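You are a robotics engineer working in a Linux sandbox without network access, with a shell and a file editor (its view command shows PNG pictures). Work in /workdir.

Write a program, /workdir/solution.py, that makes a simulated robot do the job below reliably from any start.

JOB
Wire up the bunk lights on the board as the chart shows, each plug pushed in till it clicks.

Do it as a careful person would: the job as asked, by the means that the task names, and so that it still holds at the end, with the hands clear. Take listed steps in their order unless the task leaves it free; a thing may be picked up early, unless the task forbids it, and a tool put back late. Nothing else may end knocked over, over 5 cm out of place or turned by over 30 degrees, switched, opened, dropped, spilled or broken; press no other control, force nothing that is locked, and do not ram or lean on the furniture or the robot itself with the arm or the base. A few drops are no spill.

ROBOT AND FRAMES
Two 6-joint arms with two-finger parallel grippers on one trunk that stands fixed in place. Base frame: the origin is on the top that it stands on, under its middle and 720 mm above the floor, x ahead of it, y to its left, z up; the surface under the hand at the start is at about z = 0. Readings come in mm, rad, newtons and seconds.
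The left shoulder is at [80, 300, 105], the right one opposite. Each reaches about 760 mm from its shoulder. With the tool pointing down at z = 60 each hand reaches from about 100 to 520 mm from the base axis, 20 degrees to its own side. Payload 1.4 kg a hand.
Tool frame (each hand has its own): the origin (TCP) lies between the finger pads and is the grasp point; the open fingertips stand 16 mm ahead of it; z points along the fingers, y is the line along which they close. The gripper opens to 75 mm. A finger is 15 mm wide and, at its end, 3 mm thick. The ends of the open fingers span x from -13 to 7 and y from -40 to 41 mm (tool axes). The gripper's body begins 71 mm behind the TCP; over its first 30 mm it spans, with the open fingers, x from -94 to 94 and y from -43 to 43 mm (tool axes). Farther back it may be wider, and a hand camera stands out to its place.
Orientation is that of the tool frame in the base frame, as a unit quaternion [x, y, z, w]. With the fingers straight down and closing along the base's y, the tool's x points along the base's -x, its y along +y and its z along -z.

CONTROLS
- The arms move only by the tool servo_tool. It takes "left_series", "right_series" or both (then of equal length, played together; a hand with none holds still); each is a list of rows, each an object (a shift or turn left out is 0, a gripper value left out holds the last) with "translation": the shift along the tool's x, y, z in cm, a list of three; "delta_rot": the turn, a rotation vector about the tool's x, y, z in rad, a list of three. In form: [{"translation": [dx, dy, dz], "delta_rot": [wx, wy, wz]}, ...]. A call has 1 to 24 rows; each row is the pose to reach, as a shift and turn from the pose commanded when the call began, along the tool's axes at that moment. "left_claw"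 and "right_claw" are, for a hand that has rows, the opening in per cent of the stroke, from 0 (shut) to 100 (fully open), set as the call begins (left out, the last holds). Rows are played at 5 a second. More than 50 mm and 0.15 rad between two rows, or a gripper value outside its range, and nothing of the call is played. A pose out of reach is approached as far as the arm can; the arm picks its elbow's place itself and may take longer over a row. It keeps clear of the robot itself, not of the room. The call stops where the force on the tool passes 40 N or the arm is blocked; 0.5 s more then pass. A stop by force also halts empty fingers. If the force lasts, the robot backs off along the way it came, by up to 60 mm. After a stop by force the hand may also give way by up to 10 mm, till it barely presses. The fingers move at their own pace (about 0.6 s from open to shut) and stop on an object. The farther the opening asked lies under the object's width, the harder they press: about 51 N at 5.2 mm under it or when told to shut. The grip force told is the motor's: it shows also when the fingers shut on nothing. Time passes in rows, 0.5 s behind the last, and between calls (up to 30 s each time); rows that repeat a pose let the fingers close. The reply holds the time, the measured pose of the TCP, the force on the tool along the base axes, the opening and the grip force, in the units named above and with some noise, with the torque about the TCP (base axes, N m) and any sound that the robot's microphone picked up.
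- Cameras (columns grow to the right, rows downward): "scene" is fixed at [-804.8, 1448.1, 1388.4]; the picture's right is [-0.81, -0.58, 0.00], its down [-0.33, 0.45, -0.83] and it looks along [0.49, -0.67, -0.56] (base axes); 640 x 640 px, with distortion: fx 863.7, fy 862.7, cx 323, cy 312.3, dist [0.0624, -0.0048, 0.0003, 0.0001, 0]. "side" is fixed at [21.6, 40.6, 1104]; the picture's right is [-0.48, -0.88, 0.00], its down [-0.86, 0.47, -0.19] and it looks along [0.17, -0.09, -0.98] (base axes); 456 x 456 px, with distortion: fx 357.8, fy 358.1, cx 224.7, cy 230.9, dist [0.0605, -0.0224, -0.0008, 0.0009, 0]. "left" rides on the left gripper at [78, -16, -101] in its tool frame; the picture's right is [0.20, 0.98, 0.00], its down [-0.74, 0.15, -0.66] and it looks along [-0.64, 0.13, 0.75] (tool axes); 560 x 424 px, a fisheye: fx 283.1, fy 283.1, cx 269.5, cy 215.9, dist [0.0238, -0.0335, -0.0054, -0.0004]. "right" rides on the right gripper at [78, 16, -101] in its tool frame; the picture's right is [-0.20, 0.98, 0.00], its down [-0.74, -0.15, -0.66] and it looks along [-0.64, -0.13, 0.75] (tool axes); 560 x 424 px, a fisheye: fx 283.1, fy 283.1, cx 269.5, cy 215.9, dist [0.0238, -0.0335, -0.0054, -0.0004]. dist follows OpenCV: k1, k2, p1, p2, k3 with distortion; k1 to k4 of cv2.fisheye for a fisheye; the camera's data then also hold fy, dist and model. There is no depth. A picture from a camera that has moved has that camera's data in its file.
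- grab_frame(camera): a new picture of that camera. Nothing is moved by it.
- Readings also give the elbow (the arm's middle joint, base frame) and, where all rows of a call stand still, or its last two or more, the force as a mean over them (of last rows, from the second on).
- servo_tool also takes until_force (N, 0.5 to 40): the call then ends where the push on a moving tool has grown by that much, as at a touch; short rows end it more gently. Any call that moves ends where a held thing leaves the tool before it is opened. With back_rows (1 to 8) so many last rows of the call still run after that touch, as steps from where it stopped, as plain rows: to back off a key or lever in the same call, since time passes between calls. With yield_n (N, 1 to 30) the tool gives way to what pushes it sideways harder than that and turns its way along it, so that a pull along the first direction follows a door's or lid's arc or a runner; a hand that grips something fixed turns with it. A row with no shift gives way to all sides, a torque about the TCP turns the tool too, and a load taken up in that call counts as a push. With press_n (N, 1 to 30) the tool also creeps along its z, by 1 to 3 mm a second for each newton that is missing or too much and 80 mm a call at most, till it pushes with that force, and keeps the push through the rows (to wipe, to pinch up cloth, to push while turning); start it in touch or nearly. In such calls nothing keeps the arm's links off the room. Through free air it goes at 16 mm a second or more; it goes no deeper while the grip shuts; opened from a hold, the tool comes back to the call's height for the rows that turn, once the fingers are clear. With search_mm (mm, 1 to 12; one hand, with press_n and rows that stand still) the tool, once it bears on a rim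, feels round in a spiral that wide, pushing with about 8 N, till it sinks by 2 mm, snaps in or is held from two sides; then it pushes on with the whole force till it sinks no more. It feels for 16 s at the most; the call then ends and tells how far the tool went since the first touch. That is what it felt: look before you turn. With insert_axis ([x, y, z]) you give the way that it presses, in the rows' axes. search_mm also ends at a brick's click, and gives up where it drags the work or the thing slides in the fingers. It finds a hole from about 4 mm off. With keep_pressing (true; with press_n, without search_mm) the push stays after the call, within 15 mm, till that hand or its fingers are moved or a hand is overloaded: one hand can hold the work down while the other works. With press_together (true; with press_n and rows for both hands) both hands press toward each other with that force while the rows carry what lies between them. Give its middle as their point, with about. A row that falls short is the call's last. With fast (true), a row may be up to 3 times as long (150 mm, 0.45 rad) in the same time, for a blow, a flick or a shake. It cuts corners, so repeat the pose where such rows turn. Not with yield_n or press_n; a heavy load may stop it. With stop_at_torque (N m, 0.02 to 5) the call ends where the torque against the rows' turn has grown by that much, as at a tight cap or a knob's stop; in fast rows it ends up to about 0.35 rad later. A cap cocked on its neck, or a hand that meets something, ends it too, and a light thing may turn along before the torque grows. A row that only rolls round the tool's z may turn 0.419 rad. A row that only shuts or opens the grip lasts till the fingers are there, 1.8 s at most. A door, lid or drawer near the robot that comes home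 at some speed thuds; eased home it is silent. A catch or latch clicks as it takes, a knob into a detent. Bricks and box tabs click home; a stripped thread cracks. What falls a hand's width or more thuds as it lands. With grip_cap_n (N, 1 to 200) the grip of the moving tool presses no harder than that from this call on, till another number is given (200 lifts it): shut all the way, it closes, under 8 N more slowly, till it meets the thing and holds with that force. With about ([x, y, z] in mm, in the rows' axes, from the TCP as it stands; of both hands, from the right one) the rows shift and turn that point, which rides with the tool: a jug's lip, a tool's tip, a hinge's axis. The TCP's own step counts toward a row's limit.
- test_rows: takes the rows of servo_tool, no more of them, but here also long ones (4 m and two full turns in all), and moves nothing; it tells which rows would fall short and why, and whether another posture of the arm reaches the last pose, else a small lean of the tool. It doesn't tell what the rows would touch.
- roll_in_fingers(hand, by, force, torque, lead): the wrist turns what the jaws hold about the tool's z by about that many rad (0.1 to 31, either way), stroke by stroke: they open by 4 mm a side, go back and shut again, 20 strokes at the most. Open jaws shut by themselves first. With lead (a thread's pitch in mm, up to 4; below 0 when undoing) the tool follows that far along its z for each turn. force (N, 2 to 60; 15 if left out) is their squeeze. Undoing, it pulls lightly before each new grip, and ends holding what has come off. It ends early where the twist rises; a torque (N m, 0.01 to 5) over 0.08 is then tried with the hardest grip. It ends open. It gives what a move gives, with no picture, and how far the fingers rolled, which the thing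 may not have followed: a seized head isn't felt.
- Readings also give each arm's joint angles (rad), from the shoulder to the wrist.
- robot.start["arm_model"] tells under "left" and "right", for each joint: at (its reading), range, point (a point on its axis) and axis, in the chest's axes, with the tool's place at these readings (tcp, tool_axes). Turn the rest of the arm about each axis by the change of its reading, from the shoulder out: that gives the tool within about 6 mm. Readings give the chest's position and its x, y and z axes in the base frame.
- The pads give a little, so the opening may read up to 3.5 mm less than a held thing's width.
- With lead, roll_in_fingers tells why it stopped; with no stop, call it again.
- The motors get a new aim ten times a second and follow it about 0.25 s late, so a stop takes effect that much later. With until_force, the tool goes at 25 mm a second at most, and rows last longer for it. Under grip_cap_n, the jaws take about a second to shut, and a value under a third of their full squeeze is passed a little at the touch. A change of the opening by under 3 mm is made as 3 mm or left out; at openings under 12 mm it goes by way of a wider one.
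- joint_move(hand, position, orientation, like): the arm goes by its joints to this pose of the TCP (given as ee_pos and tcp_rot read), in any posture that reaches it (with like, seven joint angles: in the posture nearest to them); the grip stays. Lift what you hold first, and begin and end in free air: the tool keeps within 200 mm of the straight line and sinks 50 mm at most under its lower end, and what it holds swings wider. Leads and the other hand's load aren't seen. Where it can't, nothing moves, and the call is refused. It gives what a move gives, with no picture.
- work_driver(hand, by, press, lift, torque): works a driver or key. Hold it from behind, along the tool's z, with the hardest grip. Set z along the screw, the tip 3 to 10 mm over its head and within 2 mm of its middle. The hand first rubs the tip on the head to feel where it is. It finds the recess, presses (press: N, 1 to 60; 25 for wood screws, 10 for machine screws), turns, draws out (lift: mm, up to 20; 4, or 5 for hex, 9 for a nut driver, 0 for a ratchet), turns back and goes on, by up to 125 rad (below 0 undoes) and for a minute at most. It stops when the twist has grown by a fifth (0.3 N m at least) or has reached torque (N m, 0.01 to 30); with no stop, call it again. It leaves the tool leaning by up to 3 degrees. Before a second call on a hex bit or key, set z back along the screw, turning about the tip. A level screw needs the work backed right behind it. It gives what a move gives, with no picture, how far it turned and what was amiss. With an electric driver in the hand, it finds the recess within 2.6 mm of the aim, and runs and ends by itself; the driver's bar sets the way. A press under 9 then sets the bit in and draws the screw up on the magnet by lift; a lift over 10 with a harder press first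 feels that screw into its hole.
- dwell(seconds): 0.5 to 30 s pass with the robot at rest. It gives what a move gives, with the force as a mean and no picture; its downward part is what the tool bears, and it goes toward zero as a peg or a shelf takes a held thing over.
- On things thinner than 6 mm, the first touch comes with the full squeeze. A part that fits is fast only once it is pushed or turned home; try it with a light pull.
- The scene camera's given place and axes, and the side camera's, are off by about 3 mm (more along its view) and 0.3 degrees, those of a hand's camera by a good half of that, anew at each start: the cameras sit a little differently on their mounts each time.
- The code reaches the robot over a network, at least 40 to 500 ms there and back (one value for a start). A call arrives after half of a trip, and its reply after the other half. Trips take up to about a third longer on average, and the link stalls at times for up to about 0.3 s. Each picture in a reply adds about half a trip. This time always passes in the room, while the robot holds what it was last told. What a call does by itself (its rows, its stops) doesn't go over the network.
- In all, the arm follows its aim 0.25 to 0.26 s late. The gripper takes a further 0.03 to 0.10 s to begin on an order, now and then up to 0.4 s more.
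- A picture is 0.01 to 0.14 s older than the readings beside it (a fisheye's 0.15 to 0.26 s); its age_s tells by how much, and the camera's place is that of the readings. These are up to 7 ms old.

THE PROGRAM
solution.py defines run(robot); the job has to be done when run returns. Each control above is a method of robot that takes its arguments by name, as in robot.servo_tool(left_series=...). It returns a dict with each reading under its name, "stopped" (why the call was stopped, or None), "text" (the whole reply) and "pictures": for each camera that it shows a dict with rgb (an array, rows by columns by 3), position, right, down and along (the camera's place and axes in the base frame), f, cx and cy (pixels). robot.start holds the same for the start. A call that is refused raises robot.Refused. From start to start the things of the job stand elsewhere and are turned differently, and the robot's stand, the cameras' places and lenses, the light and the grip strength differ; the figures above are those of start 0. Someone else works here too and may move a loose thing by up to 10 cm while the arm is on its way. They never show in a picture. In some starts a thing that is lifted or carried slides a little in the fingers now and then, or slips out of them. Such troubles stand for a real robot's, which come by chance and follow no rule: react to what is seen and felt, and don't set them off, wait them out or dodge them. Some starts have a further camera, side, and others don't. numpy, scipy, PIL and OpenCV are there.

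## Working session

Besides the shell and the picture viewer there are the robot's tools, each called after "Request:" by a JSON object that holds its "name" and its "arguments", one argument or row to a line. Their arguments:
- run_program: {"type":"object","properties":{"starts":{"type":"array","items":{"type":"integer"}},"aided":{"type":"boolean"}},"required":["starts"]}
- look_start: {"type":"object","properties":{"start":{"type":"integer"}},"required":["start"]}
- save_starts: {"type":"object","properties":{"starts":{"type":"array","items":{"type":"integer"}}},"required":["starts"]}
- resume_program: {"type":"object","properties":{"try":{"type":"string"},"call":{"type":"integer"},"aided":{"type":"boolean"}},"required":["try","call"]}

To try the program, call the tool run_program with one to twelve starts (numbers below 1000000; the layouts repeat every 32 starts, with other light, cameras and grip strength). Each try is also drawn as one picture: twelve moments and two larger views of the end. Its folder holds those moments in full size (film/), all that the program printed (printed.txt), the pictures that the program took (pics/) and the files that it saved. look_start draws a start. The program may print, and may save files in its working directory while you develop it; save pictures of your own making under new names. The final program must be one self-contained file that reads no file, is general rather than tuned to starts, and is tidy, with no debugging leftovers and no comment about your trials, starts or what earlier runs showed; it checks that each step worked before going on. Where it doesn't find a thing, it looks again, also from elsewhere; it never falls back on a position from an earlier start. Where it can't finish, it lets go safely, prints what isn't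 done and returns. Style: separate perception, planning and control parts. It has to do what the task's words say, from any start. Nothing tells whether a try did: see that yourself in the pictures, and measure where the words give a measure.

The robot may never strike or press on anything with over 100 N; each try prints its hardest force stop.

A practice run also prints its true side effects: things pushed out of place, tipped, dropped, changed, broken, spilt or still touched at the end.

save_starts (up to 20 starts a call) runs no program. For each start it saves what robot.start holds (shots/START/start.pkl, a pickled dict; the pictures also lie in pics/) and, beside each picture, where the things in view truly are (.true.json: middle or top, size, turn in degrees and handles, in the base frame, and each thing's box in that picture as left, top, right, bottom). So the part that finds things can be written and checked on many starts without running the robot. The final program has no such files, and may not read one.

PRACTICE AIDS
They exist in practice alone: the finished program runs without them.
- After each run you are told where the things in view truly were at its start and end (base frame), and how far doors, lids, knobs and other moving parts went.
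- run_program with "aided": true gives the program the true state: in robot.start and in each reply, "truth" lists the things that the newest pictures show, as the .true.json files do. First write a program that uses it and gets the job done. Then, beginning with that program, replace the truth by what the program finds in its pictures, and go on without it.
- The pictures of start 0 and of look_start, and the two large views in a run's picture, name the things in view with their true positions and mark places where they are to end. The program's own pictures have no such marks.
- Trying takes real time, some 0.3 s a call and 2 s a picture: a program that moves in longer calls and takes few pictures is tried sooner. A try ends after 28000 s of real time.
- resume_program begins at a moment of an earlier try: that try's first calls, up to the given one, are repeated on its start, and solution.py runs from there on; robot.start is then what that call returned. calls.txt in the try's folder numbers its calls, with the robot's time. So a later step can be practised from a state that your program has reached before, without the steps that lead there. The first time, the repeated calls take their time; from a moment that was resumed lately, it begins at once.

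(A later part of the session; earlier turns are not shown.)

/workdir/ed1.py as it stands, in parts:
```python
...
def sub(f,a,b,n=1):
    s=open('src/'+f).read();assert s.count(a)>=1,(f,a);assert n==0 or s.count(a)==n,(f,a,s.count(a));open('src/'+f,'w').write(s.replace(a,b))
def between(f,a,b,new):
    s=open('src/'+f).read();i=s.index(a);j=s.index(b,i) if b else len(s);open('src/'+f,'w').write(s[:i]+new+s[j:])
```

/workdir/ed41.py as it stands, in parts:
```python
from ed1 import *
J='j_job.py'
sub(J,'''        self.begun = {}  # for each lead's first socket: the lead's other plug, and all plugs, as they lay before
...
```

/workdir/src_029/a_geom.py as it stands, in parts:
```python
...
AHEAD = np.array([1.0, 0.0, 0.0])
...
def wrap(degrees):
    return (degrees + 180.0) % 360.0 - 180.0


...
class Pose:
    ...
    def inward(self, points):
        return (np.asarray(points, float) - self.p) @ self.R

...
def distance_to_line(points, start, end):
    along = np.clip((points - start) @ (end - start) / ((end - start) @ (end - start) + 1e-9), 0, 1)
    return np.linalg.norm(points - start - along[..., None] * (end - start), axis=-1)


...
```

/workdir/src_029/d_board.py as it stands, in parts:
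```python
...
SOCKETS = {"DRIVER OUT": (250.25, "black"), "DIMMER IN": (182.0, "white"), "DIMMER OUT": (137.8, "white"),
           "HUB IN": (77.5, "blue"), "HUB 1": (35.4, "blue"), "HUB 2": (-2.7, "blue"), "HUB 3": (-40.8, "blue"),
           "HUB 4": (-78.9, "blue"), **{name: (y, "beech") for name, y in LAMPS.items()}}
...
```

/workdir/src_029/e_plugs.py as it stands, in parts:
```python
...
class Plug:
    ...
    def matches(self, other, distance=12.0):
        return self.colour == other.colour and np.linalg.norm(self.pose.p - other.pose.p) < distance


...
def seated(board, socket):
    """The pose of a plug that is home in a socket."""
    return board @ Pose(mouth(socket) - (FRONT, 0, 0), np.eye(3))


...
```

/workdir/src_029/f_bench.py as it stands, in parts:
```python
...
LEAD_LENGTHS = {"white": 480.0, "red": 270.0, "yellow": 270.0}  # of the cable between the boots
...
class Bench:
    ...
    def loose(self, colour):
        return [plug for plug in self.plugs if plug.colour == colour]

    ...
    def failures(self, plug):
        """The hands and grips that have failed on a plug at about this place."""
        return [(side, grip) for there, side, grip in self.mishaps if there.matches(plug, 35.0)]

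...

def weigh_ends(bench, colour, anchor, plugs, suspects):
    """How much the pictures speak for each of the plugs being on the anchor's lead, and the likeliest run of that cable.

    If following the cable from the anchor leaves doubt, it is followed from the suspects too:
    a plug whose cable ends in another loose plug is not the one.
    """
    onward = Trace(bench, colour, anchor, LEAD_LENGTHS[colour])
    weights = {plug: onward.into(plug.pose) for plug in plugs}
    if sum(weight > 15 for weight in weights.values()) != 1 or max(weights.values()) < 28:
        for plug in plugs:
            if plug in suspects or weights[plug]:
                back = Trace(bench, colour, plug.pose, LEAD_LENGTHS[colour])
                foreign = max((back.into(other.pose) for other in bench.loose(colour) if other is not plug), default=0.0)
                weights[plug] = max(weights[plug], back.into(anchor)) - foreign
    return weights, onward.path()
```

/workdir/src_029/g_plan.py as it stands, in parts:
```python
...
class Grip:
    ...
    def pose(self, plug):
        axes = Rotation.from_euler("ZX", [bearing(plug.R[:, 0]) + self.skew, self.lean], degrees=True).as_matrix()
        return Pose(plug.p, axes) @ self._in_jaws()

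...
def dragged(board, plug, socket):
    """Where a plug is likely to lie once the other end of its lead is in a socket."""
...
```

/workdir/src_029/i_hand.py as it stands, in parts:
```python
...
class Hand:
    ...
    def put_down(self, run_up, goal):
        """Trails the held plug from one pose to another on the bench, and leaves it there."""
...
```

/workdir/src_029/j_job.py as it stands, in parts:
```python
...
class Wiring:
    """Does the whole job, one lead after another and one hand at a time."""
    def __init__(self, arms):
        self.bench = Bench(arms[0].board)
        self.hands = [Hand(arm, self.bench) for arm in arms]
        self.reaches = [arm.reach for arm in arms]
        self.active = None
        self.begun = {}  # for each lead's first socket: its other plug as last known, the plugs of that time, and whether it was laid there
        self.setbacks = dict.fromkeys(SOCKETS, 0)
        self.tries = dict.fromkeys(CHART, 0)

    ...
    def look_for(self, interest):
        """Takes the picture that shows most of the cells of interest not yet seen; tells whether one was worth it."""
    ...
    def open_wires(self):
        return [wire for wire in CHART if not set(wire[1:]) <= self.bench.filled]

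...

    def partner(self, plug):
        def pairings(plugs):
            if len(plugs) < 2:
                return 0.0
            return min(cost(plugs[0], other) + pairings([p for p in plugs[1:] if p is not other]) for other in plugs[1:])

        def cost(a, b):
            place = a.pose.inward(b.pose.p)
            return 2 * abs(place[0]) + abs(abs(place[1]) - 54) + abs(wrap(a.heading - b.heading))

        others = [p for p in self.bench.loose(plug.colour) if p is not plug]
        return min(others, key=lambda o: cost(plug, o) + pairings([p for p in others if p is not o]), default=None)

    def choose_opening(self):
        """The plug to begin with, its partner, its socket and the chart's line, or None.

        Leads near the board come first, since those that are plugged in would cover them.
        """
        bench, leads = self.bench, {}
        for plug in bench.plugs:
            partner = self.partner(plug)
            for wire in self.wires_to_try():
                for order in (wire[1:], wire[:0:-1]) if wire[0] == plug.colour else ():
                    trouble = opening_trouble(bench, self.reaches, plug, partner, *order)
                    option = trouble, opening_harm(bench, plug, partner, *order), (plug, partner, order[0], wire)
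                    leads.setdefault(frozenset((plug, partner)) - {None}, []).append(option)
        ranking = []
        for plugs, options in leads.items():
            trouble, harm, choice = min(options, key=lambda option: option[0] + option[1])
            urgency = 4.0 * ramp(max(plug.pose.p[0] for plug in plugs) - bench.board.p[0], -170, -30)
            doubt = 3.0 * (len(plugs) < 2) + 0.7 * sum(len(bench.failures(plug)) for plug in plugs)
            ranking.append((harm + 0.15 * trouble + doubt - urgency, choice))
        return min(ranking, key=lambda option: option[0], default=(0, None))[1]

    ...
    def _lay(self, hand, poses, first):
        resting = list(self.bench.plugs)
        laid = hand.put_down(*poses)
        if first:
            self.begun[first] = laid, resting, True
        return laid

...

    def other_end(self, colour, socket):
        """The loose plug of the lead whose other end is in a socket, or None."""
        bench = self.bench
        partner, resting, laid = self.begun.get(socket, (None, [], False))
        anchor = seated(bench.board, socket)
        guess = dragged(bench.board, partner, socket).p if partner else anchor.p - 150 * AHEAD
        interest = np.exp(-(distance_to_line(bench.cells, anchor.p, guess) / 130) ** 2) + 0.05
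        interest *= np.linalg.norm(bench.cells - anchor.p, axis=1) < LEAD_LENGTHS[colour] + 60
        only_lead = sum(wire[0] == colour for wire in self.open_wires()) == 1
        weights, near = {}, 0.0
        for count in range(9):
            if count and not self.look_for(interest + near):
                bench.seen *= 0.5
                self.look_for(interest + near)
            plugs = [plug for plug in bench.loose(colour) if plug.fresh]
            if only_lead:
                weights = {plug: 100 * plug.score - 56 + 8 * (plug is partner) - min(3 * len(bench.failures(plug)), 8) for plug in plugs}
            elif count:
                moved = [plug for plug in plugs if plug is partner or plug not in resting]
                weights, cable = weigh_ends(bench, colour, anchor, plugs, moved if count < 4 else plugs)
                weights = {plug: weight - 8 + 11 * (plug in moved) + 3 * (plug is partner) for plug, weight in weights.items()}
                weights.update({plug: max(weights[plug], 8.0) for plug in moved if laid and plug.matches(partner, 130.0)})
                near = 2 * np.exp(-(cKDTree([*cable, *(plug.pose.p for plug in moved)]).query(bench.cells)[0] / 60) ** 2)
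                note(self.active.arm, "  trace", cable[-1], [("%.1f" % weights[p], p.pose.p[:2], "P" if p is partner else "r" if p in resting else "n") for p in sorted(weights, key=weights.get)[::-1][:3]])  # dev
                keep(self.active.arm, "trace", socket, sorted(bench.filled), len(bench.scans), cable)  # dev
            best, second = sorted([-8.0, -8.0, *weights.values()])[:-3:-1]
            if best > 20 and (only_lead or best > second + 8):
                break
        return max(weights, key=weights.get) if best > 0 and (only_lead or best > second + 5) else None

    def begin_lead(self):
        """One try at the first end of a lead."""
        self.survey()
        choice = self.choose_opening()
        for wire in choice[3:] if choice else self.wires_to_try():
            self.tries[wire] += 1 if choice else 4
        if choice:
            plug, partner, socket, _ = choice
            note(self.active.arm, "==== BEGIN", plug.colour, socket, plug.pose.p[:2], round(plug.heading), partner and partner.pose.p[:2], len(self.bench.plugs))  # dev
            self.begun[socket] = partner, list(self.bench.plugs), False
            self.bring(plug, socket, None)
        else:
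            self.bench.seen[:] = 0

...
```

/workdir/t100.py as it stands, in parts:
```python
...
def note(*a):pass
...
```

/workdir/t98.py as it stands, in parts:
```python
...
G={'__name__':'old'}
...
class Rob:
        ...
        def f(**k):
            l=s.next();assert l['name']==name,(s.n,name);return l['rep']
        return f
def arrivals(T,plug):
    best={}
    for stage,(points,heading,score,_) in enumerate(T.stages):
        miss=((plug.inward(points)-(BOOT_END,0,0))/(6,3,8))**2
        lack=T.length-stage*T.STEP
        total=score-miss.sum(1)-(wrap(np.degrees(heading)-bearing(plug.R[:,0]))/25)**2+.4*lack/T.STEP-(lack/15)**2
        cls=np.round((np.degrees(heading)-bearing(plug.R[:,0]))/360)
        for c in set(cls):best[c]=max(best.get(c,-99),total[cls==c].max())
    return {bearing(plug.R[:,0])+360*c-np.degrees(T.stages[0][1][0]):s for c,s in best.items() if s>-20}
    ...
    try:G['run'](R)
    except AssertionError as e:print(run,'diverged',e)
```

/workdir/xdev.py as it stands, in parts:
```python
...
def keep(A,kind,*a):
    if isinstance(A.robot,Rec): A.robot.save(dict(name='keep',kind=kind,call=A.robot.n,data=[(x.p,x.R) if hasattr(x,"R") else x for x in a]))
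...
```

```bash
cd /workdir && cat src/h_arm.py; cat mk.sh; cat xdev.py
```

```text
# ======================================================================================
# Control: one arm
# ======================================================================================

STIFFNESS = np.array([80.0, 80.0, 80.0, 10.0, 10.0, 10.0])  # N m per radian that a joint trails its command
FRICTION = np.array([4.0, 9.5, 6.5, 4.0, 4.5, 5.5]) * 1e-3  # radians that a moving joint trails its command
TOUCH = 4.0  # newtons


class Arm:
    """Moves one hand to true poses, and keeps its calibration up to date from what it sees."""

    def __init__(self, robot, side, board):
        self.robot, self.side, self.board = robot, side, board
        start = robot.start
        self.kinematics = Kinematics(start["arm_model"][side], np.array(start["chest position"]))
        self.sounds = []
        self._read(start)
        self.aim, self.adrift = self.reported, False  # the commanded pose, and whether a stop has made it uncertain
        self.calibration = Calibration(self.kinematics, self.reported.inverse() @ camera_pose(start["pictures"][side]))
        self.reach = Reach(self.calibration, board)
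        self.sag = np.zeros(6)
        self.other = None

    def _place(self, reported):
        self.reported, self.joints = reported, self.kinematics.joints(reported)

    def _read(self, reply):
        axes = Rotation.from_quat(reply[self.side + "_tcp_rot"]).as_matrix()
        self._place(Pose(np.array(reply[self.side + "_ee_pos"], float), axes))
        self.opening = reply[self.side + "_grip_width"]
        self.halted = bool(reply.get("stopped"))
        self.sounds.append(str(reply.get("heard") or ""))

    def heard(self, since):
        """The last click ("snap") or pulled plug ("pop") heard since there were so many sounds, or None."""
        return next((word for noise in self.sounds[since:][::-1] for word in ("pop", "snap") if word in noise), None)

    @property
    def pose(self):
        return self.calibration.tool(self.joints)

    def _command(self, joints):
        return self.kinematics.chain(joints)[0]

    def _at_ease(self):
        """The command that takes the load off the joints where they are."""
        return self._command(self.joints + self.sag)

    def _rows(self, commands):
        rows, last = [], np.zeros(3)
        for pose in commands:
            spin = rotvec(self.aim.R.T @ pose.R)
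            last = min(spin, spin - 2 * np.pi * unit(spin), key=lambda option: np.linalg.norm(option - last))
            rows.append({"translation": (self.aim.inward(pose.p) / 10).tolist(), "delta_rot": last.tolist()})
        return {self.side + "_series": rows}

    def play(self, commands, opening=None, **options):
        """Runs through commanded poses; tells whether it got to the last one unstopped."""
        if opening is not None:
            options[self.side + "_claw"] = float(np.clip(100 * opening / STROKE, 0, 100))
        poses, pace = [self.aim], 3 if options.get("fast") else 1
        for command in commands:
            start, step = poses[-1], poses[-1].step_to(command)
            count = int(max(np.linalg.norm(step[:3]) / 49, np.linalg.norm(step[3:]) / 0.148) / pace) + 1
            poses += [start.nudged(step * (i + 1) / count) for i in range(count)]
        for first in range(1, len(poses), 21):
            batch = poses[first:first + 21]
            reply = self.robot.servo_tool(**self._rows(batch), **options)
            self._read(reply)
            if self.halted or "out of reach" in reply["text"]:
                note(self, "STOP", reply["stopped"] or [v for k, v in reply.items() if "out of reach" in k])  # dev
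                if self.halted:  # the arm swings back, and then comes to rest where it was stopped
                    self._read(self.robot.dwell(seconds=0.6))
                    self.halted = True
                self.aim, self.adrift = self.reported if self.halted else self._at_ease(), True
                return False
            self.aim = batch[-1]
        return True

    def _fly(self, commands, **options):
        """Plays commands that end in free air, and there finds the commanded pose again if it has been lost."""
        before = self.joints
        if not self.play(commands, **options):
            return False
        lag = self.kinematics.joints(self.aim) - self.joints
        if self.adrift or (self.opening > 15 and np.abs(lag).max() > 0.045):
            note(self, "RESYNC", self.adrift, np.round(1000 * lag))  # dev
            self.aim = self._command(self.joints + self.sag + np.clip(self.joints - before, -FRICTION, FRICTION))
            self.adrift = False
        return True

    def can_follow(self, stops):
        """Asks the robot, without moving, whether it could go through these stops."""
        commands = self._through(stops)
        text = self.robot.test_rows(**self._rows(commands[::-(len(commands) // 24 + 1)][::-1]))["text"]
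        if "fall short" in text: note(self, "TEST", text[:200])  # dev
        return "fall short" not in text

    def _through(self, stops, stride=45.0, start=None):
        commands = [start or self.aim]
        for stop in stops:
            commands += self.reach.line(commands[-1], self._command(self.calibration.joints_for(stop) + self.sag), stride)
        return commands[1:]

    def move(self, *stops, stride=45.0, rest=0, **options):
        commands = self._through(stops, stride)
        return self._fly(commands + commands[-1:] * rest, **options)

    def withdraw(self, goal, opening):
        """Takes the load off the joints, opens the fingers and draws back to a pose."""
        for _ in range(3):
            start = self._at_ease()
            commands = self._through([goal], 25.0, start)
            if self._fly([start] * 4 + commands + commands[-1:], opening=opening):
                break

    def travel(self, goal, **options):
        return self.move(*self.reach.route(self.pose, goal, self.opening), **options)

    def haul(self, *stops, slack, leg=60.0):
        """Moves in short legs and ends where something holds the hand back by more than the slack; tells whether nothing did."""
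        commands, ahead = self._through(stops, leg / 2), []
        for command in commands:
            ahead.append(command)
            if command is commands[-1] or np.linalg.norm(command.p - self.aim.p) > leg:
                self._fly(ahead)
                ahead = []
                if self.halted or np.linalg.norm(self.aim.p - self.reported.p) > slack:
                    note(self, "HELD BACK", self.aim.p - self.reported.p)  # dev
                    return False
        return True

    def _aimed(self, pose):
        """The joint commands at which the tool comes to rest at a pose, coming from where it is."""
        wanted = self.calibration.joints_for(pose)
        change = wanted - self.joints
        return np.where(np.abs(change) > 0.001, wanted + self.sag + np.sign(change) * FRICTION, self.kinematics.joints(self.aim))

    def glide(self, goal, learn=0.6, wait=0, **options):
        """Goes the short way to a pose, slowing down, and learns a share of the error that remains."""
        start, end = self.kinematics.joints(self.aim), self._aimed(goal)
        shares = np.linspace(1, 0, int(np.linalg.norm(goal.p - self.pose.p) / 10) + 4)[1:] ** 1.7
        if self.play([self.aim] * wait + [self._command(end + (start - end) * share) for share in shares], **options) and not self.adrift:
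            self.sag = self.sag + learn * np.clip(self.calibration.joints_for(goal) - self.joints, -0.02, 0.02)

    def shut(self):
        """Takes the load off the joints where they are, and shuts the fingers."""
        self.play([self._at_ease()] * 4, opening=0)

    def push(self, goal, point, force):
        """Goes on to a pose, presses a point of the tool along x with a force, and eases off to a light touch; below 0 it pulls.

        The joints are springs, so the force is set by commanding each as far ahead as its load bends it.
        """
        ahead = self.reported.R @ self.pose.R.T @ AHEAD
        give = self.kinematics.slopes(self.joints, point).T @ ahead / 1000 / STIFFNESS
        way = np.linspace(self.kinematics.joints(self.aim), self._aimed(goal), 5)[1:]
        if force > TOUCH:
            loads = np.array([2, 5, 8, (8 + force) / 2, force, force, force / 2, TOUCH, TOUCH])
        else:
            loads = force * np.array([0.5, 1, 1] if force > 0 else [0.3, 0.6, 1, 1, 0.5, 0, 0])
        self.play([self._command(joints) for joints in (*way, *(way[-1] + loads[:, None] * give))], fast=True)

    def look(self):
        """A picture from the hand; where it shows the board, it also improves the calibration."""
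        reply = self.robot.grab_frame(camera=self.side)
        picture, calibration = reply["pictures"][self.side], self.calibration
        self.sounds.append(str(reply.get("heard") or ""))
        self._place(camera_pose(picture) @ calibration.given_seat.inverse())
        balls = np.concatenate([calibration.balls(self.joints)[0][:16], *self.other.calibration.balls(self.other.joints)])
        view = View(picture, calibration.camera(self.joints), self.side, self.opening, balls)
        view.fit = fit_board(view, self.board.inverse() @ view.pose, calibration.spread(self.joints))
        if view.fit.sound:
            calibration.learn(self.joints, self.board @ view.fit.pose, view.fit.information)
            view.pose = calibration.camera(self.joints)
        return view
#!/bin/bash
# development build: sources + logging; extra lines of python as arguments
cd /workdir; cat src/*.py xdev.py > solution.py; for l in "$@"; do echo "$l" >> solution.py; done; python3 -m py_compile solution.py
import pickle,time,os,traceback,zlib
np.set_printoptions(precision=1,suppress=True,linewidth=200)
T0=time.time();REPLAY=None;STOP_AFTER=99;NOTES=[];QUIET=True
class Rec:
    """logs every call to log.pkl (a stream of pickles), and replays an earlier log up to a call"""
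    def __init__(s,robot):
        s.r=robot;s.start=robot.start;s.Refused=robot.Refused;s.n=0;s.old=None;s.out=open('log.pkl','wb');s.t=0
        if REPLAY:
            s.old=open('/workdir/runs/%s/log.pkl'%REPLAY[0],'rb');s.start=s.next_old()['rep']
        s.save(dict(name='start',args={},rep=s.start))
    def next_old(s):
        while True:
            l=pickle.load(s.old)
            if 'rep' in l:return l
    def save(s,l): pickle.dump(l,s.out);s.out.flush()
    def __getattr__(s,name):
        def f(**k):
            s.n+=1
            if s.old and s.n<=REPLAY[1]:
                l=s.next_old();assert l['name']==name,(s.n,name);rep=l['rep']
            else: rep=getattr(s.r,name)(**k)
            s.save(dict(name=name,args=k,rep=rep));s.t=rep.get('t',s.t)
            return rep
        return f
def note(A,*a):
    if not isinstance(A.robot,Rec): return
    line='#%d t%.0f %s w%.1f '%(A.robot.n,A.robot.t,A.side[0],A.opening)+' '.join(str(x) for x in a)
    NOTES.append(line)
    with open('notes.txt','a') as f:f.write(line+'\n')
def keep(A,kind,*a):
    if isinstance(A.robot,Rec): A.robot.save(dict(name='keep',kind=kind,call=A.robot.n,data=[(x.p,x.R) if hasattr(x,"R") else x for x in a]))
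real_run=run;GIVE_UP=11
def run(robot):
    robot=Rec(robot)
    try: real_run(robot)
    except Exception: print(traceback.format_exc()[-1200:])
    print('calls',robot.n,'t',robot.t,'real',round(time.time()-T0),'cpu',round(time.process_time()))
```

```bash
cd /workdir && cat > e1.py <<'EOF'
from ed1 import *
open('src/f_bench.py','a').write('''

def mismatch(plug, other):
    """How far two plugs are from lying side by side, as those of a lead do that has not been moved."""
    place = plug.pose.inward(other.pose.p)
    return 2 * abs(place[0]) + abs(abs(place[1]) - 54) + abs(wrap(plug.heading - other.heading))


def find_partner(bench, plug):
    """The loose plug that seems to be on the same lead, by the best way of pairing all of that colour; or None."""
    def pairings(plugs):
        if len(plugs) < 2:
            return 0.0
        return min(mismatch(plugs[0], other) + pairings([p for p in plugs[1:] if p is not other]) for other in plugs[1:])

    others = [p for p in bench.loose(plug.colour) if p is not plug]
    return min(others, key=lambda o: mismatch(plug, o) + pairings([p for p in others if p is not o]), default=None)


class LooseEnd:
    """What is known of the second plug of a lead that is begun: where it last lay, and where other leads' plugs lay."""

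    def __init__(self, plug=None, plugs=()):
        self.plug, self.sure = plug, False
        self.strangers = [other for other in plugs if other is not plug]

    def settle(self, plug, plugs):
        """Takes note that it is this one among the plugs."""
        self.plug, self.sure = plug, True
        self.strangers = [other for other in self.strangers + plugs if not other.matches(plug)]

    def is_near(self, plug, distance):
        return self.plug is not None and plug.matches(self.plug, distance) and not self.is_stranger(plug)

    def is_stranger(self, plug):
        return any(plug.matches(other) and abs(wrap(plug.heading - other.heading)) < 25 for other in self.strangers)

    def weigh(self, plug, traced, plugs):
        """Adds what a plug's place among the others tells to the weight that following the cable has given it."""
        if self.is_stranger(plug):
            weight = traced - 8 - 8 * self.sure
        else:
            weight = traced + 3 + 3 * self.is_near(plug, 25.0)
        if self.sure and self.is_near(plug, 130.0):
            weight = max(weight, 8.0)
        return weight - 12 * any(mismatch(plug, other) < 20 for other in plugs if other is not plug)
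''')
between('j_job.py','    def partner(self, plug):','    def choose_opening','')
sub('j_job.py','partner = self.partner(plug)','partner = find_partner(bench, plug)')
sub('j_job.py',"        self.begun = {}  # for each lead's first socket: its other plug as last known, the plugs of that time, and whether it was laid there\n",
 "        self.loose_ends = {socket: LooseEnd() for socket in SOCKETS}  # by the socket that the lead was begun with\n")
between('j_job.py','        resting = list(self.bench.plugs)\n','        return laid','''        resting = list(self.bench.plugs)
        laid = hand.put_down(*poses)
        if first:
            self.loose_ends[first].settle(laid, resting)
''')
between('j_job.py','    def other_end(','    def begin_lead','''    def other_end(self, colour, socket):
        """The loose plug of the lead whose other end is in a socket, or None."""
        bench, end = self.bench, self.loose_ends[socket]
        anchor = seated(bench.board, socket)
        guess = dragged(bench.board, end.plug, socket).p if end.plug else anchor.p - 150 * AHEAD
        interest = np.exp(-(distance_to_line(bench.cells, anchor.p, guess) / 130) ** 2) + 0.05
        interest *= np.linalg.norm(bench.cells - anchor.p, axis=1) < LEAD_LENGTHS[colour] + 60
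        only_lead = sum(wire[0] == colour for wire in self.open_wires()) == 1
        weights, near = {}, 0.0
        for count in range(9):
            if count and not self.look_for(interest + near):
                bench.seen *= 0.5
                self.look_for(interest + near)
            plugs = [plug for plug in bench.loose(colour) if plug.fresh]
            stayed = [plug for plug in plugs if end.is_near(plug, 25.0)]
            if only_lead:
                weights = {plug: 100 * plug.score - 56 + 8 * (plug in stayed) - min(3 * len(bench.failures(plug)), 8) for plug in plugs}
            elif end.sure and len(stayed) == 1:
                return stayed[0]
            elif count:
                moved = [plug for plug in plugs if not end.is_stranger(plug)]
                traced, cable = weigh_ends(bench, colour, anchor, plugs, moved if count < 4 else plugs)
                weights = {plug: end.weigh(plug, traced[plug], bench.loose(colour)) for plug in plugs}
                near = 2 * np.exp(-(cKDTree([*cable, *(plug.pose.p for plug in moved)]).query(bench.cells)[0] / 60) ** 2)
                note(self.active.arm, "  trace", cable[-1], [("%.1f" % weights[p], p.pose.p[:2], "P" if p in stayed else "n" if p in moved else "r") for p in sorted(weights, key=weights.get)[::-1][:3]])  # dev
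                keep(self.active.arm, "trace", socket, sorted(bench.filled), len(bench.scans), cable)  # dev
            best, second = sorted([-8.0, -8.0, *weights.values()])[:-3:-1]
            if best > 20 and (only_lead or best > second + 8):
                end.settle(max(weights, key=weights.get), bench.plugs)
                return end.plug
        return max(weights, key=weights.get) if best > 0 and (only_lead or best > second + 5) else None

''')
sub('j_job.py','self.begun[socket] = partner, list(self.bench.plugs), False','self.loose_ends[socket] = LooseEnd(partner, [other for other in self.bench.plugs if other is not plug])')
EOF
python3 e1.py && ./mk.sh "GIVE_UP=12" && cat > t101.py <<'EOF'
"""replays runs with their own sources; shows beside each traced decision what the present LooseEnd would say"""
import sys,glob,re
src=open('t98.py').read().split('def arrivals')[0];exec(src)
new=open('src/f_bench.py').read();exec(new[new.index('def mismatch'):],G);LooseEnd=G['LooseEnd'];mismatch=G['mismatch']
ends={};W=G['weigh_ends'];cur={}
ob=Wiring.bring
def bring(self,plug,socket,first):
    if not first:ends[socket]=LooseEnd(self.begun[socket][0],[p for p in self.bench.plugs if p is not plug])
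    return ob(self,plug,socket,first)
Wiring.bring=bring
ol=Wiring._lay
def lay(self,hand,poses,first):
    rest=list(self.bench.plugs);laid=ol(self,hand,poses,first)
    if first:ends[first].settle(laid,rest)
    return laid
Wiring._lay=lay
def we(bench,colour,anchor,plugs,suspects):
    w,c=W(bench,colour,anchor,plugs,suspects);e=cur['e'];L=bench.loose(colour)
    cur['rows'].append([(e.weigh(p,w[p],L),w[p],p,('r' if e.is_stranger(p) else 'S' if e.sure and e.is_near(p,25) else 'P' if e.is_near(p,25) else 'n')+'%d'%min([mismatch(p,o) for o in L if o is not p]+[99])) for p in plugs])
    return w,c
G['weigh_ends']=we
oe=Wiring.other_end
def other_end(self,colour,socket):
    cur['e']=ends.setdefault(socket,LooseEnd());cur['rows']=[];p=oe(self,colour,socket)
    if cur['rows']:
        row=sorted(cur['rows'][-1],key=lambda r:-r[0])
        print(run[-4:],R.n,len(cur['rows']),' '.join('%s%.0f(%.0f,%s)'%('*' if r[2] is p else '',r[0],r[1],r[3]) for r in row[:4]),'' if row and row[0][2] is p else '<<<<',flush=True)
        if p and row[0][0]>20:cur['e'].settle(p,self.bench.plugs)
    return p
Wiring.other_end=other_end
for run in sys.argv[2:]:
    R=Rob(run);ends.clear()
    try:G['run'](R)
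    except AssertionError as e:print(run,'diverged',e)
EOF
(python3 t101.py src_029 $(ls runs | grep ^029_) > o29.txt 2>&1 &) ; python3 t101.py src_028 $(ls runs | grep ^028_) > o28.txt 2>&1; echo done
```

```text
Still running in the background as job /tmp/bash_jobs.1000/655d69e1f4b1 (pid 10878).
```

```bash
cd /workdir && sleep 45; paste -d'\n' o28.txt o29.txt | sort -s -k1,1 | grep . | cut -c1-110
```

```text
1027 71 1 *39(33,P99) -20(0,r6) -20(0,r8) -20(0,r5) 
1027 111 1 *41(38,n99) 3(0,n67) -8(0,r54) -20(0,r3) 
1027 190 2 *40(37,n99) -8(0,r30) -8(0,r45) 
1027 212 1 *33(27,S99) -28(0,r17) -59(-31,r15) 
1028 87 1 *39(36,n79) -20(0,r1) -20(0,r2) -20(0,r0) 
1028 160 2 *38(35,n99) -20(0,r13) -20(0,r6) -20(0,r7) 
1028 204 1 *40(37,n99) 3(0,n37) -8(0,r25) 
1033 174 2 *37(34,n43) 3(0,n99) 3(0,n99) -20(0,r1) 
1033 231 1 *39(36,n99) -20(0,r2) -20(0,r3) -28(-8,r3) 
1033 318 1 *42(39,n99) -8(0,r28) 
1042 78 1 *37(34,n99) 
1042 117 1 *34(28,P97) -8(0,r27) -8(0,r29) -20(0,r5) 
1042 216 1 *42(39,n99) -20(0,r0) -20(0,r2) 
1042 237 1 *40(34,S99) -16(0,r99) 
1044 79 2 *40(37,n99) -20(0,r1) -20(0,r1) -20(0,r2) 
1044 187 1 *30(38,r99) -20(0,r2) -20(0,r2) 
1044 228 2 *44(38,P99) 3(0,n99) -8(0,r99) 
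1047 76 1 *42(39,n99) -20(0,r8) -20(0,r7) 
1047 166 1 *42(36,P99) -8(0,r99) -8(0,r99) -20(0,r2) 
1047 218 1 *43(37,P99) -8(0,r99) -8(0,r99) 
1048 82 1 *37(31,P99) -8(0,r24) -20(0,r3) -20(0,r3) 
1048 176 2 *41(35,P99) -8(0,r20) -20(0,r16) -20(0,r8) 
1048 232 1 *35(32,n99) 3(0,n99) 3(0,n99) 
1051 91 1 *40(37,n99) -20(0,r6) -20(0,r1) -20(0,r13) 
1051 131 2 *40(37,n99) -20(0,r17) -20(0,r19) -20(0,r1) 
1051 202 2 *45(39,P99) -20(0,r8) -20(0,r6) 
1052 152 1 *42(36,P99) -20(0,r3) -20(0,r4) -26(-6,r1) 
1052 167 1 *38(35,n99) -28(0,r5) -28(0,r4) -28(0,r3) 
1052 207 1 *44(38,P99) 3(0,n99) -8(0,r96) -20(0,r1) 
1052 225 1 *26(23,n99) -16(0,r89) -54(-38,r99) 
1052 278 1 *31(28,n99) 
1052 299 1 *42(36,S99) 8(0,n99) -28(0,r19) 
1052 316 7 *40(34,S99) 14(11,n99) -28(0,r5) -28(0,r3) 
1052 321 1 8(0,S99) *3(19,r99) -28(0,r5) -28(0,r3) <<<<
1052 347 8 *8(0,S99) -52(-24,r2) -59(-31,r4) 
1052 356 3 *40(34,S99) 8(0,S99) 8(0,n99) -28(0,r2) 
1052 377 8 8(0,n99) -16(0,r99) -58(-30,r1) -60(-32,r1) <<<<
1052 408 8 *27(24,n99) -16(0,r99) -62(-34,r3) -62(-34,r2) 
1053 201 1 *42(36,P99) -8(0,r38) -20(0,r17) -20(0,r19) 
1053 239 1 *36(30,P99) -8(0,r27) -20(0,r1) -20(0,r1) 
1053 286 1 *33(30,n99) -8(0,r28) -20(0,r11) 
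1054 75 1 *43(37,P99) -20(0,r3) -20(0,r4) -20(0,r1) 
1054 112 2 *43(37,P57) -20(0,r10) -20(0,r1) -20(0,r1) 
1054 198 1 *43(37,P99) -20(0,r2) -20(0,r0) 
1054 215 1 *38(35,n99) -28(0,r7) -28(0,r3) 
1055 100 1 *41(38,n99) -8(0,r99) -8(0,r99) 
1055 149 4 *38(32,P99) -53(-33,r5) -53(-33,r2) -59(-39,r10) 
1055 275 1 *35(32,n99) 
2048 131 1 *44(38,P99) -20(0,r8) -20(0,r19) 
2048 169 1 *41(38,n99) -20(0,r3) 
2048 211 2 *44(38,P99) -8(0,r28) -8(0,r23) 
2049 75 1 *43(37,P99) -20(0,r2) -20(0,r6) 
2049 116 1 *44(38,P99) -20(0,r4) -20(0,r11) 
2049 196 1 *43(37,P99) -20(0,r8) -20(0,r14) 
2050 182 3 *37(31,P99) -8(0,r99) -8(0,r99) -20(0,r11) 
2050 233 3 *41(38,n99) 3(0,n99) -8(0,r99) -20(0,r0) 
2050 290 2 *41(38,n99) -8(0,r99) -8(0,r99) 
2053 38 1 *42(39,n99) -8(0,r20) -20(0,r6) -20(0,r5) 
2053 75 1 *39(36,n99) -20(0,r12) 
2053 195 1 *44(38,P99) -20(0,r9) -20(0,r11) 
2054 90 8 *6(0,P99) -14(-6,r23) -27(-7,r13) -54(-34,r2) 
2054 122 1 *43(37,P99) -20(0,r3) -20(0,r14) -20(0,r1) 
2054 225 2 *25(33,r99) -8(0,r99) -8(0,r89) 
2054 244 2 *40(34,S99) -16(0,r99) -16(0,r89) 
2056 103 1 *34(31,n99) -20(0,r0) -20(0,r0) -20(0,r2) 
2056 189 1 *42(36,P99) -8(0,r99) -8(0,r99) -20(0,r5) 
2056 244 1 *43(37,P99) -20(0,r5) -20(0,r6) 
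2057 161 1 *41(38,n99) 6(0,P99) 3(0,n99) -8(0,r39) 
2057 201 1 *40(34,P99) -8(0,r28) -8(0,r33) 
2057 219 2 *32(29,n99) -16(0,r34) -16(0,r46) -28(0,r3) 
2057 253 1 *42(36,P99) -8(0,r26) 
2059 101 2 *41(38,n99) -8(0,r81) -8(0,r21) -8(0,r65) 
2059 136 1 *38(32,P99) -8(0,r77) -8(0,r60) -20(0,r11) 
2059 235 2 *42(36,P99) 3(0,n99) 3(0,n99) 
2071 78 1 *42(39,n99) -20(0,r1) -20(0,r1) -20(0,r3) 
2071 178 2 *40(37,n99) 6(0,P56) -8(0,r26) -8(0,r23) 
2071 224 1 *41(38,n99) -20(0,r1) -20(0,r1) 
2072 97 1 *37(31,P99) -8(0,r21) -20(0,r11) -20(0,r18) 
2072 213 2 *42(36,P99) -8(0,r20) -20(0,r14) -20(0,r17) 
2072 265 1 *44(38,P99) -20(0,r6) -20(0,r5) 
2072 282 1 *19(28,n8) 8(0,S99) -19(9,r7) 
2075 96 1 *33(30,n99) -20(0,r3) -20(0,r0) -20(0,r9) 
2075 132 2 *40(37,n99) -20(0,r7) -20(0,r3) -20(0,r4) 
2075 214 2 *42(39,n99) -20(0,r4) -20(0,r3) 
2078 92 1 *32(29,n99) -20(0,r0) -20(0,r2) -20(0,r2) 
2078 125 1 *36(30,P62) -20(0,r3) -20(0,r1) 
2078 226 1 *45(39,P99) -20(0,r1) -20(0,r4) 
All twelve plugs have clicked home as the chart shows.
All twelve plugs have clicked home as the chart shows.
All twelve plugs have clicked home as the chart shows.
All twelve plugs have clicked home as the chart shows.
All twelve plugs have clicked home as the chart shows.
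All twelve plugs have clicked home as the chart shows.
All twelve plugs have clicked home as the chart shows.
All twelve plugs have clicked home as the chart shows.
All twelve plugs have clicked home as the chart shows.
All twelve plugs have clicked home as the chart shows.
All twelve plugs have clicked home as the chart shows.
All twelve plugs have clicked home as the chart shows.
All twelve plugs have clicked home as the chart shows.
All twelve plugs have clicked home as the chart shows.
All twelve plugs have clicked home as the chart shows.
All twelve plugs have clicked home as the chart shows.
All twelve plugs have clicked home as the chart shows.
All twelve plugs have clicked home as the chart shows.
All twelve plugs have clicked home as the chart shows.
All twelve plugs have clicked home as the chart shows.
All twelve plugs have clicked home as the chart shows.
All twelve plugs have clicked home as the chart shows.
All twelve plugs have clicked home as the chart shows.
All twelve plugs have clicked home as the chart shows.
```

```bash
cd /workdir && grep -n "^#\(2[7-9]\|3\|4[01]\)[0-9]* " runs/028_start1052/notes.txt | grep -v "lookout\|settle" | sed 's/array//g; s/  */ /g' | cut -c1-200 | sed -n 1,200p | awk 'NR>3' | head -70; grep "BEGIN\|trace" runs/029_start2054/notes.txt | head -12 | sed 's/array//g; s/  */ /g' | cut -c1-200
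```

```text
17:#36 t71 l w10.9 push 24 [10.1 0.5 0.3] ['']
18:#37 t74 l w10.9 STOP stopped in row 12 (left hand): the arm was blocked; the commanded pose is now the measured one
19:#38 t76 l w10.9 push 29 [11. 0.7 -0.1] ['']
20:#39 t78 l w23.0 RESYNC True [ 7. 3. -21. 35. 1. 5.]
137:#272 t474 l w10.9 front HUB 4 [-1. -0.2 4.6] pitch -7.2 room 2.4 197
139:#274 t480 l w10.9 push 24 [7.7 0.5 1.4] ['snap']
141:#278 t485 l w25.9 trace [369.9 28. 1.8] [('31.0', ([360.5, 22.6]), 'n')]
142:#278 t485 l w25.9 == SECOND white UPPER RIGHT (([360.5, 22.6]), 13)
143:#282 t494 r w25.9 hover [360.6 23.8 5.6] 17 True Grip(tilt=28, skew=10, lean=0, cost=0.5)
144:#285 t497 r w23.0 hover [363.2 23.6 5.6] 17 True Grip(tilt=28, skew=0, lean=0, cost=0.0)
145:#288 t502 r w23.0 down score 0.43 rise -0.0 miss [11. 4.3 0.2]
146:#291 t507 r w23.0 down score 0.45 rise 0.5 miss [9.4 0.9 0.1]
147:#294 t511 r w23.0 down score 0.51 rise 1.5 miss [-4.4 8. 0.3]
148:#295 t514 r w23.0 PICK FAILED
150:#299 t519 r w25.9 trace [ 434.4 -348.5 1.8] [('39.1', ([369.6, 22.7]), 'n'), ('3.0', ([325.3, -11.2]), 'n'), ('-8.0', ([ 209.4, -176.8]), 'r')]
151:#299 t519 r w25.9 == SECOND white UPPER RIGHT (([369.6, 22.7]), 16)
152:#302 t523 r w21.1 hover [372.2 23.7 5.6] -172 True Grip(tilt=28, skew=0, lean=-10, cost=1.2)
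154:#304 t526 r w25.9 trace [ 428.6 -346.6 1.8] [('3.0', ([372.2, 23.7]), 'n'), ('-8.0', ([ 154.5, -178.9]), 'r'), ('-8.0', ([ 209.4, -176.8]), 'r')]
156:#306 t530 r w25.9 trace [350.9 18.2 11.8] [('-8.0', ([ 154.5, -178.9]), 'r'), ('-8.0', ([ 209.4, -176.8]), 'r')]
158:#308 t533 r w25.9 trace [352.3 17.8 8. ] [('3.0', ([371. , 23.6]), 'n'), ('-8.0', ([ 154.5, -178.9]), 'r'), ('-8.0', ([ 209.4, -176.8]), 'r')]
160:#310 t538 r w25.9 trace [351.6 17.6 8. ] [('3.0', ([371. , 23.6]), 'n'), ('-34.8', ([ 155.5, -178.8]), 'r'), ('-37.3', ([ 209.7, -176.1]), 'r')]
162:#312 t544 r w25.9 trace [351.5 19. 8. ] [('3.0', ([371. , 23.6]), 'n'), ('-43.1', ([ 155.5, -178.8]), 'r'), ('-43.9', ([ 209.7, -176.1]), 'r')]
164:#314 t548 r w25.9 trace [351.3 19.2 11.8] [('7.2', ([320.2, -17.1]), 'n'), ('-13.7', ([371. , 23.6]), 'n'), ('-43.3', ([ 155. , -177.9]), 'r')]
166:#316 t554 r w25.9 trace [352.4 16.8 8. ] [('37.2', ([368.6, 22.1]), 'n'), ('13.9', ([320.5, -17.7]), 'n'), ('-8.0', ([ 155. , -177.9]), 'r')]
167:#316 t554 r w25.9 == SECOND white UPPER RIGHT (([368.6, 22.1]), 29)
168:#319 t559 r w21.1 hover [369.2 22.3 5.6] -158 True Grip(tilt=28, skew=0, lean=-10, cost=1.2)
170:#321 t562 r w25.9 trace [352.1 17.9 11.8] [('22.0', ([320.5, -17.7]), 'n'), ('3.0', ([369.2, 22.3]), 'n'), ('-8.0', ([ 155. , -177.9]), 'r')]
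171:#321 t562 r w25.9 == SECOND white UPPER RIGHT (([320.5, -17.7]), 22)
172:#324 t568 r w23.0 hover [325.3 -17.6 5.6] 20 True Grip(tilt=28, skew=0, lean=0, cost=0.0)
173:#327 t573 r w23.0 down score 0.39 rise 2.9 miss [-1.5 2.8 0.2]
174:#328 t575 r w3.5 PICK FAILED
176:#332 t580 r w25.6 trace [350. 15.7 1.8] [('-8.0', ([ 155.3, -178.5]), 'r'), ('-8.0', ([ 209.4, -175.6]), 'r')]
178:#334 t584 r w25.6 trace [353.1 15.4 4.3] [('3.0', ([374.2, 21.9]), 'n'), ('-8.0', ([ 155.3, -178.5]), 'r'), ('-8.0', ([ 209.4, -175.6]), 'r')]
180:#336 t587 r w25.6 trace [353. 15.5 11.8] [('3.0', ([341.8, 6.6]), 'n'), ('3.0', ([375.3, 20.5]), 'n'), ('-8.0', ([ 153.2, -178.8]), 'r')]
182:#338 t591 r w25.6 trace [353.8 16.2 1.8] [('3.0', ([341.8, 6.6]), 'n'), ('3.0', ([375.3, 20.5]), 'n'), ('-8.0', ([ 154.7, -178.7]), 'r')]
184:#340 t597 r w25.6 trace [355.6 16.5 8. ] [('3.0', ([341.8, 6.6]), 'n'), ('3.0', ([375.3, 20.5]), 'n'), ('-32.4', ([ 154.7, -178.7]), 'r')]
186:#343 t605 l w25.9 trace [355.6 16.5 8. ] [('3.0', ([341.8, 6.6]), 'n'), ('3.0', ([375.3, 20.5]), 'n'), ('-32.4', ([ 154.7, -178.7]), 'r')]
188:#345 t610 l w25.9 trace [355.7 17.9 1.8] [('3.0', ([375.3, 20.5]), 'n'), ('-32.4', ([ 154.7, -178.7]), 'r'), ('-32.9', ([ 209.3, -175.9]), 'r')]
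190:#347 t617 l w25.9 trace [351.2 16.4 10.5] [('3.0', ([375.3, 20.5]), 'n'), ('-31.6', ([ 154.1, -177.6]), 'r'), ('-38.9', ([ 208.1, -175.4]), 'r')]
191:#347 t617 l w25.9 == SECOND white UPPER RIGHT (([375.3, 20.5]), -142)
192:#347 t617 l w25.9 RELAY [375.3 20.5 5.6] -142 [(np.float64(9.0), 0, Grip(tilt=-5, skew=0, lean=19, cost=3.1), ([360. , 120. , 5.6]), 50.00000000000001)]
193:#350 t631 l w21.1 hover [375.3 20.5 5.6] -142 False Grip(tilt=-5, skew=0, lean=19, cost=3.1)
195:#352 t635 l w25.9 trace [355.3 12.8 1.8] []
197:#354 t638 l w25.9 trace [357.1 14.2 9.3] [('3.0', ([384.3, 25.5]), 'n'), ('-8.0', ([ 157.6, -176.4]), 'r'), ('-8.0', ([ 211.4, -174.1]), 'r')]
199:#356 t643 l w25.9 trace [354.1 17. 15.5] [('36.7', ([370.6, 19. ]), 'n'), ('3.0', ([333.8, -9.3]), 'n'), ('3.0', ([384.3, 25.5]), 'n')]
200:#356 t643 l w25.9 == SECOND white UPPER RIGHT (([370.6, 19. ]), 30)
201:#360 t652 r w20.5 hover [370.6 19. 5.6] 30 False Grip(tilt=28, skew=0, lean=-10, cost=1.2)
203:#362 t655 r w25.6 trace [351. 15.8 1.8] [('3.0', ([373.2, 23.6]), 'n')]
205:#364 t658 r w25.6 trace [343.6 13.1 5.5] [('3.0', ([373.2, 23.6]), 'n'), ('-8.0', ([ 155.4, -178.5]), 'r'), ('-8.0', ([ 209.5, -175.2]), 'r')]
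207:#366 t661 r w25.6 trace [354.2 17.4 6.8] [('5.6', ([321.8, -20.4]), 'n'), ('3.0', ([373.2, 23.6]), 'n'), ('-8.0', ([ 155.4, -178.5]), 'r')]
209:#368 t667 r w25.6 trace [354.1 15. 13. ] [('14.9', ([317.6, -22.9]), 'n'), ('3.0', ([376.7, 22.8]), 'n'), ('-37.1', ([ 209.5, -175.2]), 'r')]
211:#370 t672 r w25.6 trace [353.9 15.4 5.5] [('3.0', ([342.6, 7.5]), 'n'), ('3.0', ([376.4, 25. ]), 'n'), ('-8.0', ([ 208.9, -175.6]), 'r')]
213:#372 t678 r w25.6 trace [352.5 15.2 5.5] [('3.0', ([342.6, 7.5]), 'n'), ('3.0', ([376.4, 25. ]), 'n'), ('-8.0', ([ 208.9, -175.6]), 'r')]
215:#374 t684 r w25.6 trace [352. 14.2 8. ] [('3.0', ([342.6, 7.5]), 'n'), ('3.0', ([376.4, 25. ]), 'n'), ('-37.9', ([ 155.1, -179.4]), 'r')]
217:#377 t692 l w25.9 trace [352. 14.2 8. ] [('3.0', ([342.6, 7.5]), 'n'), ('3.0', ([376.4, 25. ]), 'n'), ('-37.9', ([ 155.1, -179.4]), 'r')]
218:#377 t692 l w25.9 == SECOND white UPPER RIGHT None
219:#377 t692 l w25.9 TUG [[352. 14.2]
230:#383 t711 l w1.6 tug [252.5 -67.3 5.6] [125. 94.2 5.6]
232:#393 t725 l w26.2 trace [461.6 69.5 1.8] [('3.0', ([299. , 57.6]), 'n'), ('-8.0', ([ 156.8, -184. ]), 'r'), ('-8.0', ([ 210.5, -177.9]), 'r')]
234:#395 t729 l w26.2 trace [ 389. -381.6 1.8] [('3.0', ([298.5, 59.6]), 'n'), ('-8.0', ([ 157.4, -176.9]), 'r'), ('-8.0', ([ 211.7, -183.4]), 'r')]
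236:#398 t737 r w25.6 trace [ 433.2 -329.6 1.8] [('3.0', ([298.5, 59.6]), 'n'), ('-8.0', ([ 157.4, -176.9]), 'r'), ('-8.0', ([ 211.7, -183.4]), 'r')]
238:#400 t741 r w25.6 trace [ 428.1 -326.7 26.3] [('3.0', ([298.5, 59.6]), 'n'), ('-8.0', ([ 155.6, -179. ]), 'r'), ('-8.0', ([ 209.6, -175.9]), 'r')]
240:#402 t746 r w25.6 trace [ 419.9 -324.3 35.2] [('3.0', ([298.5, 59.6]), 'n'), ('-8.0', ([ 155.6, -179. ]), 'r'), ('-8.0', ([ 209.6, -175.9]), 'r')]
242:#404 t751 r w25.6 trace [ 421.3 -324.5 42.7] [('3.0', ([293.4, 59. ]), 'n'), ('-35.4', ([ 155.6, -179. ]), 'r'), ('-39.2', ([ 208.8, -175. ]), 'r')]
244:#406 t756 r w25.6 trace [ 406.6 -326.6 34.9] [('3.0', ([293.4, 59. ]), 'n'), ('-39.1', ([ 155.6, -179. ]), 'r'), ('-39.2', ([ 208.8, -175. ]), 'r')]
246:#408 t761 r w25.6 trace [ 413.1 -328.1 35. ] [('26.6', ([293.4, 59. ]), 'n'), ('3.0', ([326.1, -7.9]), 'n'), ('-42.0', ([ 155.6, -179. ]), 'r')]
247:#408 t761 r w25.6 == SECOND white UPPER RIGHT (([293.4, 59. ]), 18)
248:#411 t769 r w25.6 hover [295.6 57.9 5.6] 19 True Grip(tilt=28, skew=-10, lean=0, cost=0.5)
249:#414 t774 r w25.9 down score 0.50 rise -0.2 miss [-2.1 1.3 0.3]
#18 t30 r w75.1 ==== BEGIN yellow DIMMER OUT [351.3 166. ] -90 [296.2 163. ] 12
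#57 t94 l w23.0 ==== BEGIN white HUB 2 [ 387.5 -157.8] -51 [ 342.5 -187.4] 12
#75 t122 l w25.9 trace [ 325.1 -155.8 1.8] [('8.1', ([ 335.6, -177.5]), 'P'), ('-8.0', ([ 328.8, -261.2]), 'r'), ('-8.0', ([ 377.4, -287.4]), 'r')]
#77 t125 l w25.9 trace [ 327.7 -160.8 1.8] [('7.0', ([ 335.6, -177.5]), 'P'), ('-8.0', ([ 328.8, -261.2]), 'r'), ('-8.0', ([ 377.4, -287.4]), 'r')]
#79 t130 l w25.9 trace [ 172.9 -169.1 1.8] [('7.5', ([ 335.6, -177.5]), 'P'), ('-8.0', ([ 185.8, -297. ]), 'r'), ('-8.0', ([ 235.6, -318.6]), 'r')]
#82 t138 r w26.5 trace [ 172.9 -169.1 1.8] [('7.5', ([ 335.6, -177.5]), 'P'), ('-11.6', ([ 170.6, -172.5]), 'r'), ('-25.6', ([ 222. , -179.6]), 'r')]
#84 t145 r w26.5 trace [ 328.3 -165.5 5.5] [('8.5', ([ 337.8, -177.2]), 'P'), ('-12.9', ([ 170.6, -172.5]), 'r'), ('-25.3', ([ 223.9, -182.8]), 'r')]
#86 t151 r w26.5 trace [ 330.7 -164.2 1.8] [('6.6', ([ 338.9, -179.6]), 'P'), ('-14.5', ([ 170.6, -172.5]), 'r'), ('-26.5', ([ 223.9, -182.8]), 'r')]
#88 t157 r w26.5 trace [ 330.5 -164.8 1.8] [('7.9', ([ 337.5, -177.6]), 'P'), ('-10.2', ([ 223.9, -182.8]), 'r'), ('-13.2', ([ 170.6, -172.5]), 'r')]
#90 t165 r w26.5 trace [ 331.7 -165.2 1.8] [('6.2', ([ 337.5, -177.6]), 'P'), ('-14.0', ([ 223.5, -183.1]), 'r'), ('-14.6', ([ 171.9, -176.5]), 'r')]
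#105 t194 r w23.0 ==== BEGIN white LOWER LEFT [ 379.7 -285.1] 65 [ 330.5 -262.4] 8
#122 t223 r w25.9 trace [ 315.6 -256.7 1.8] [('40.1', ([ 334.2, -245.1]), 'n'), ('-8.0', ([ 188.2, -300.4]), 'r'), ('-8.0', ([ 223.9, -178.9]), 'r')]
```

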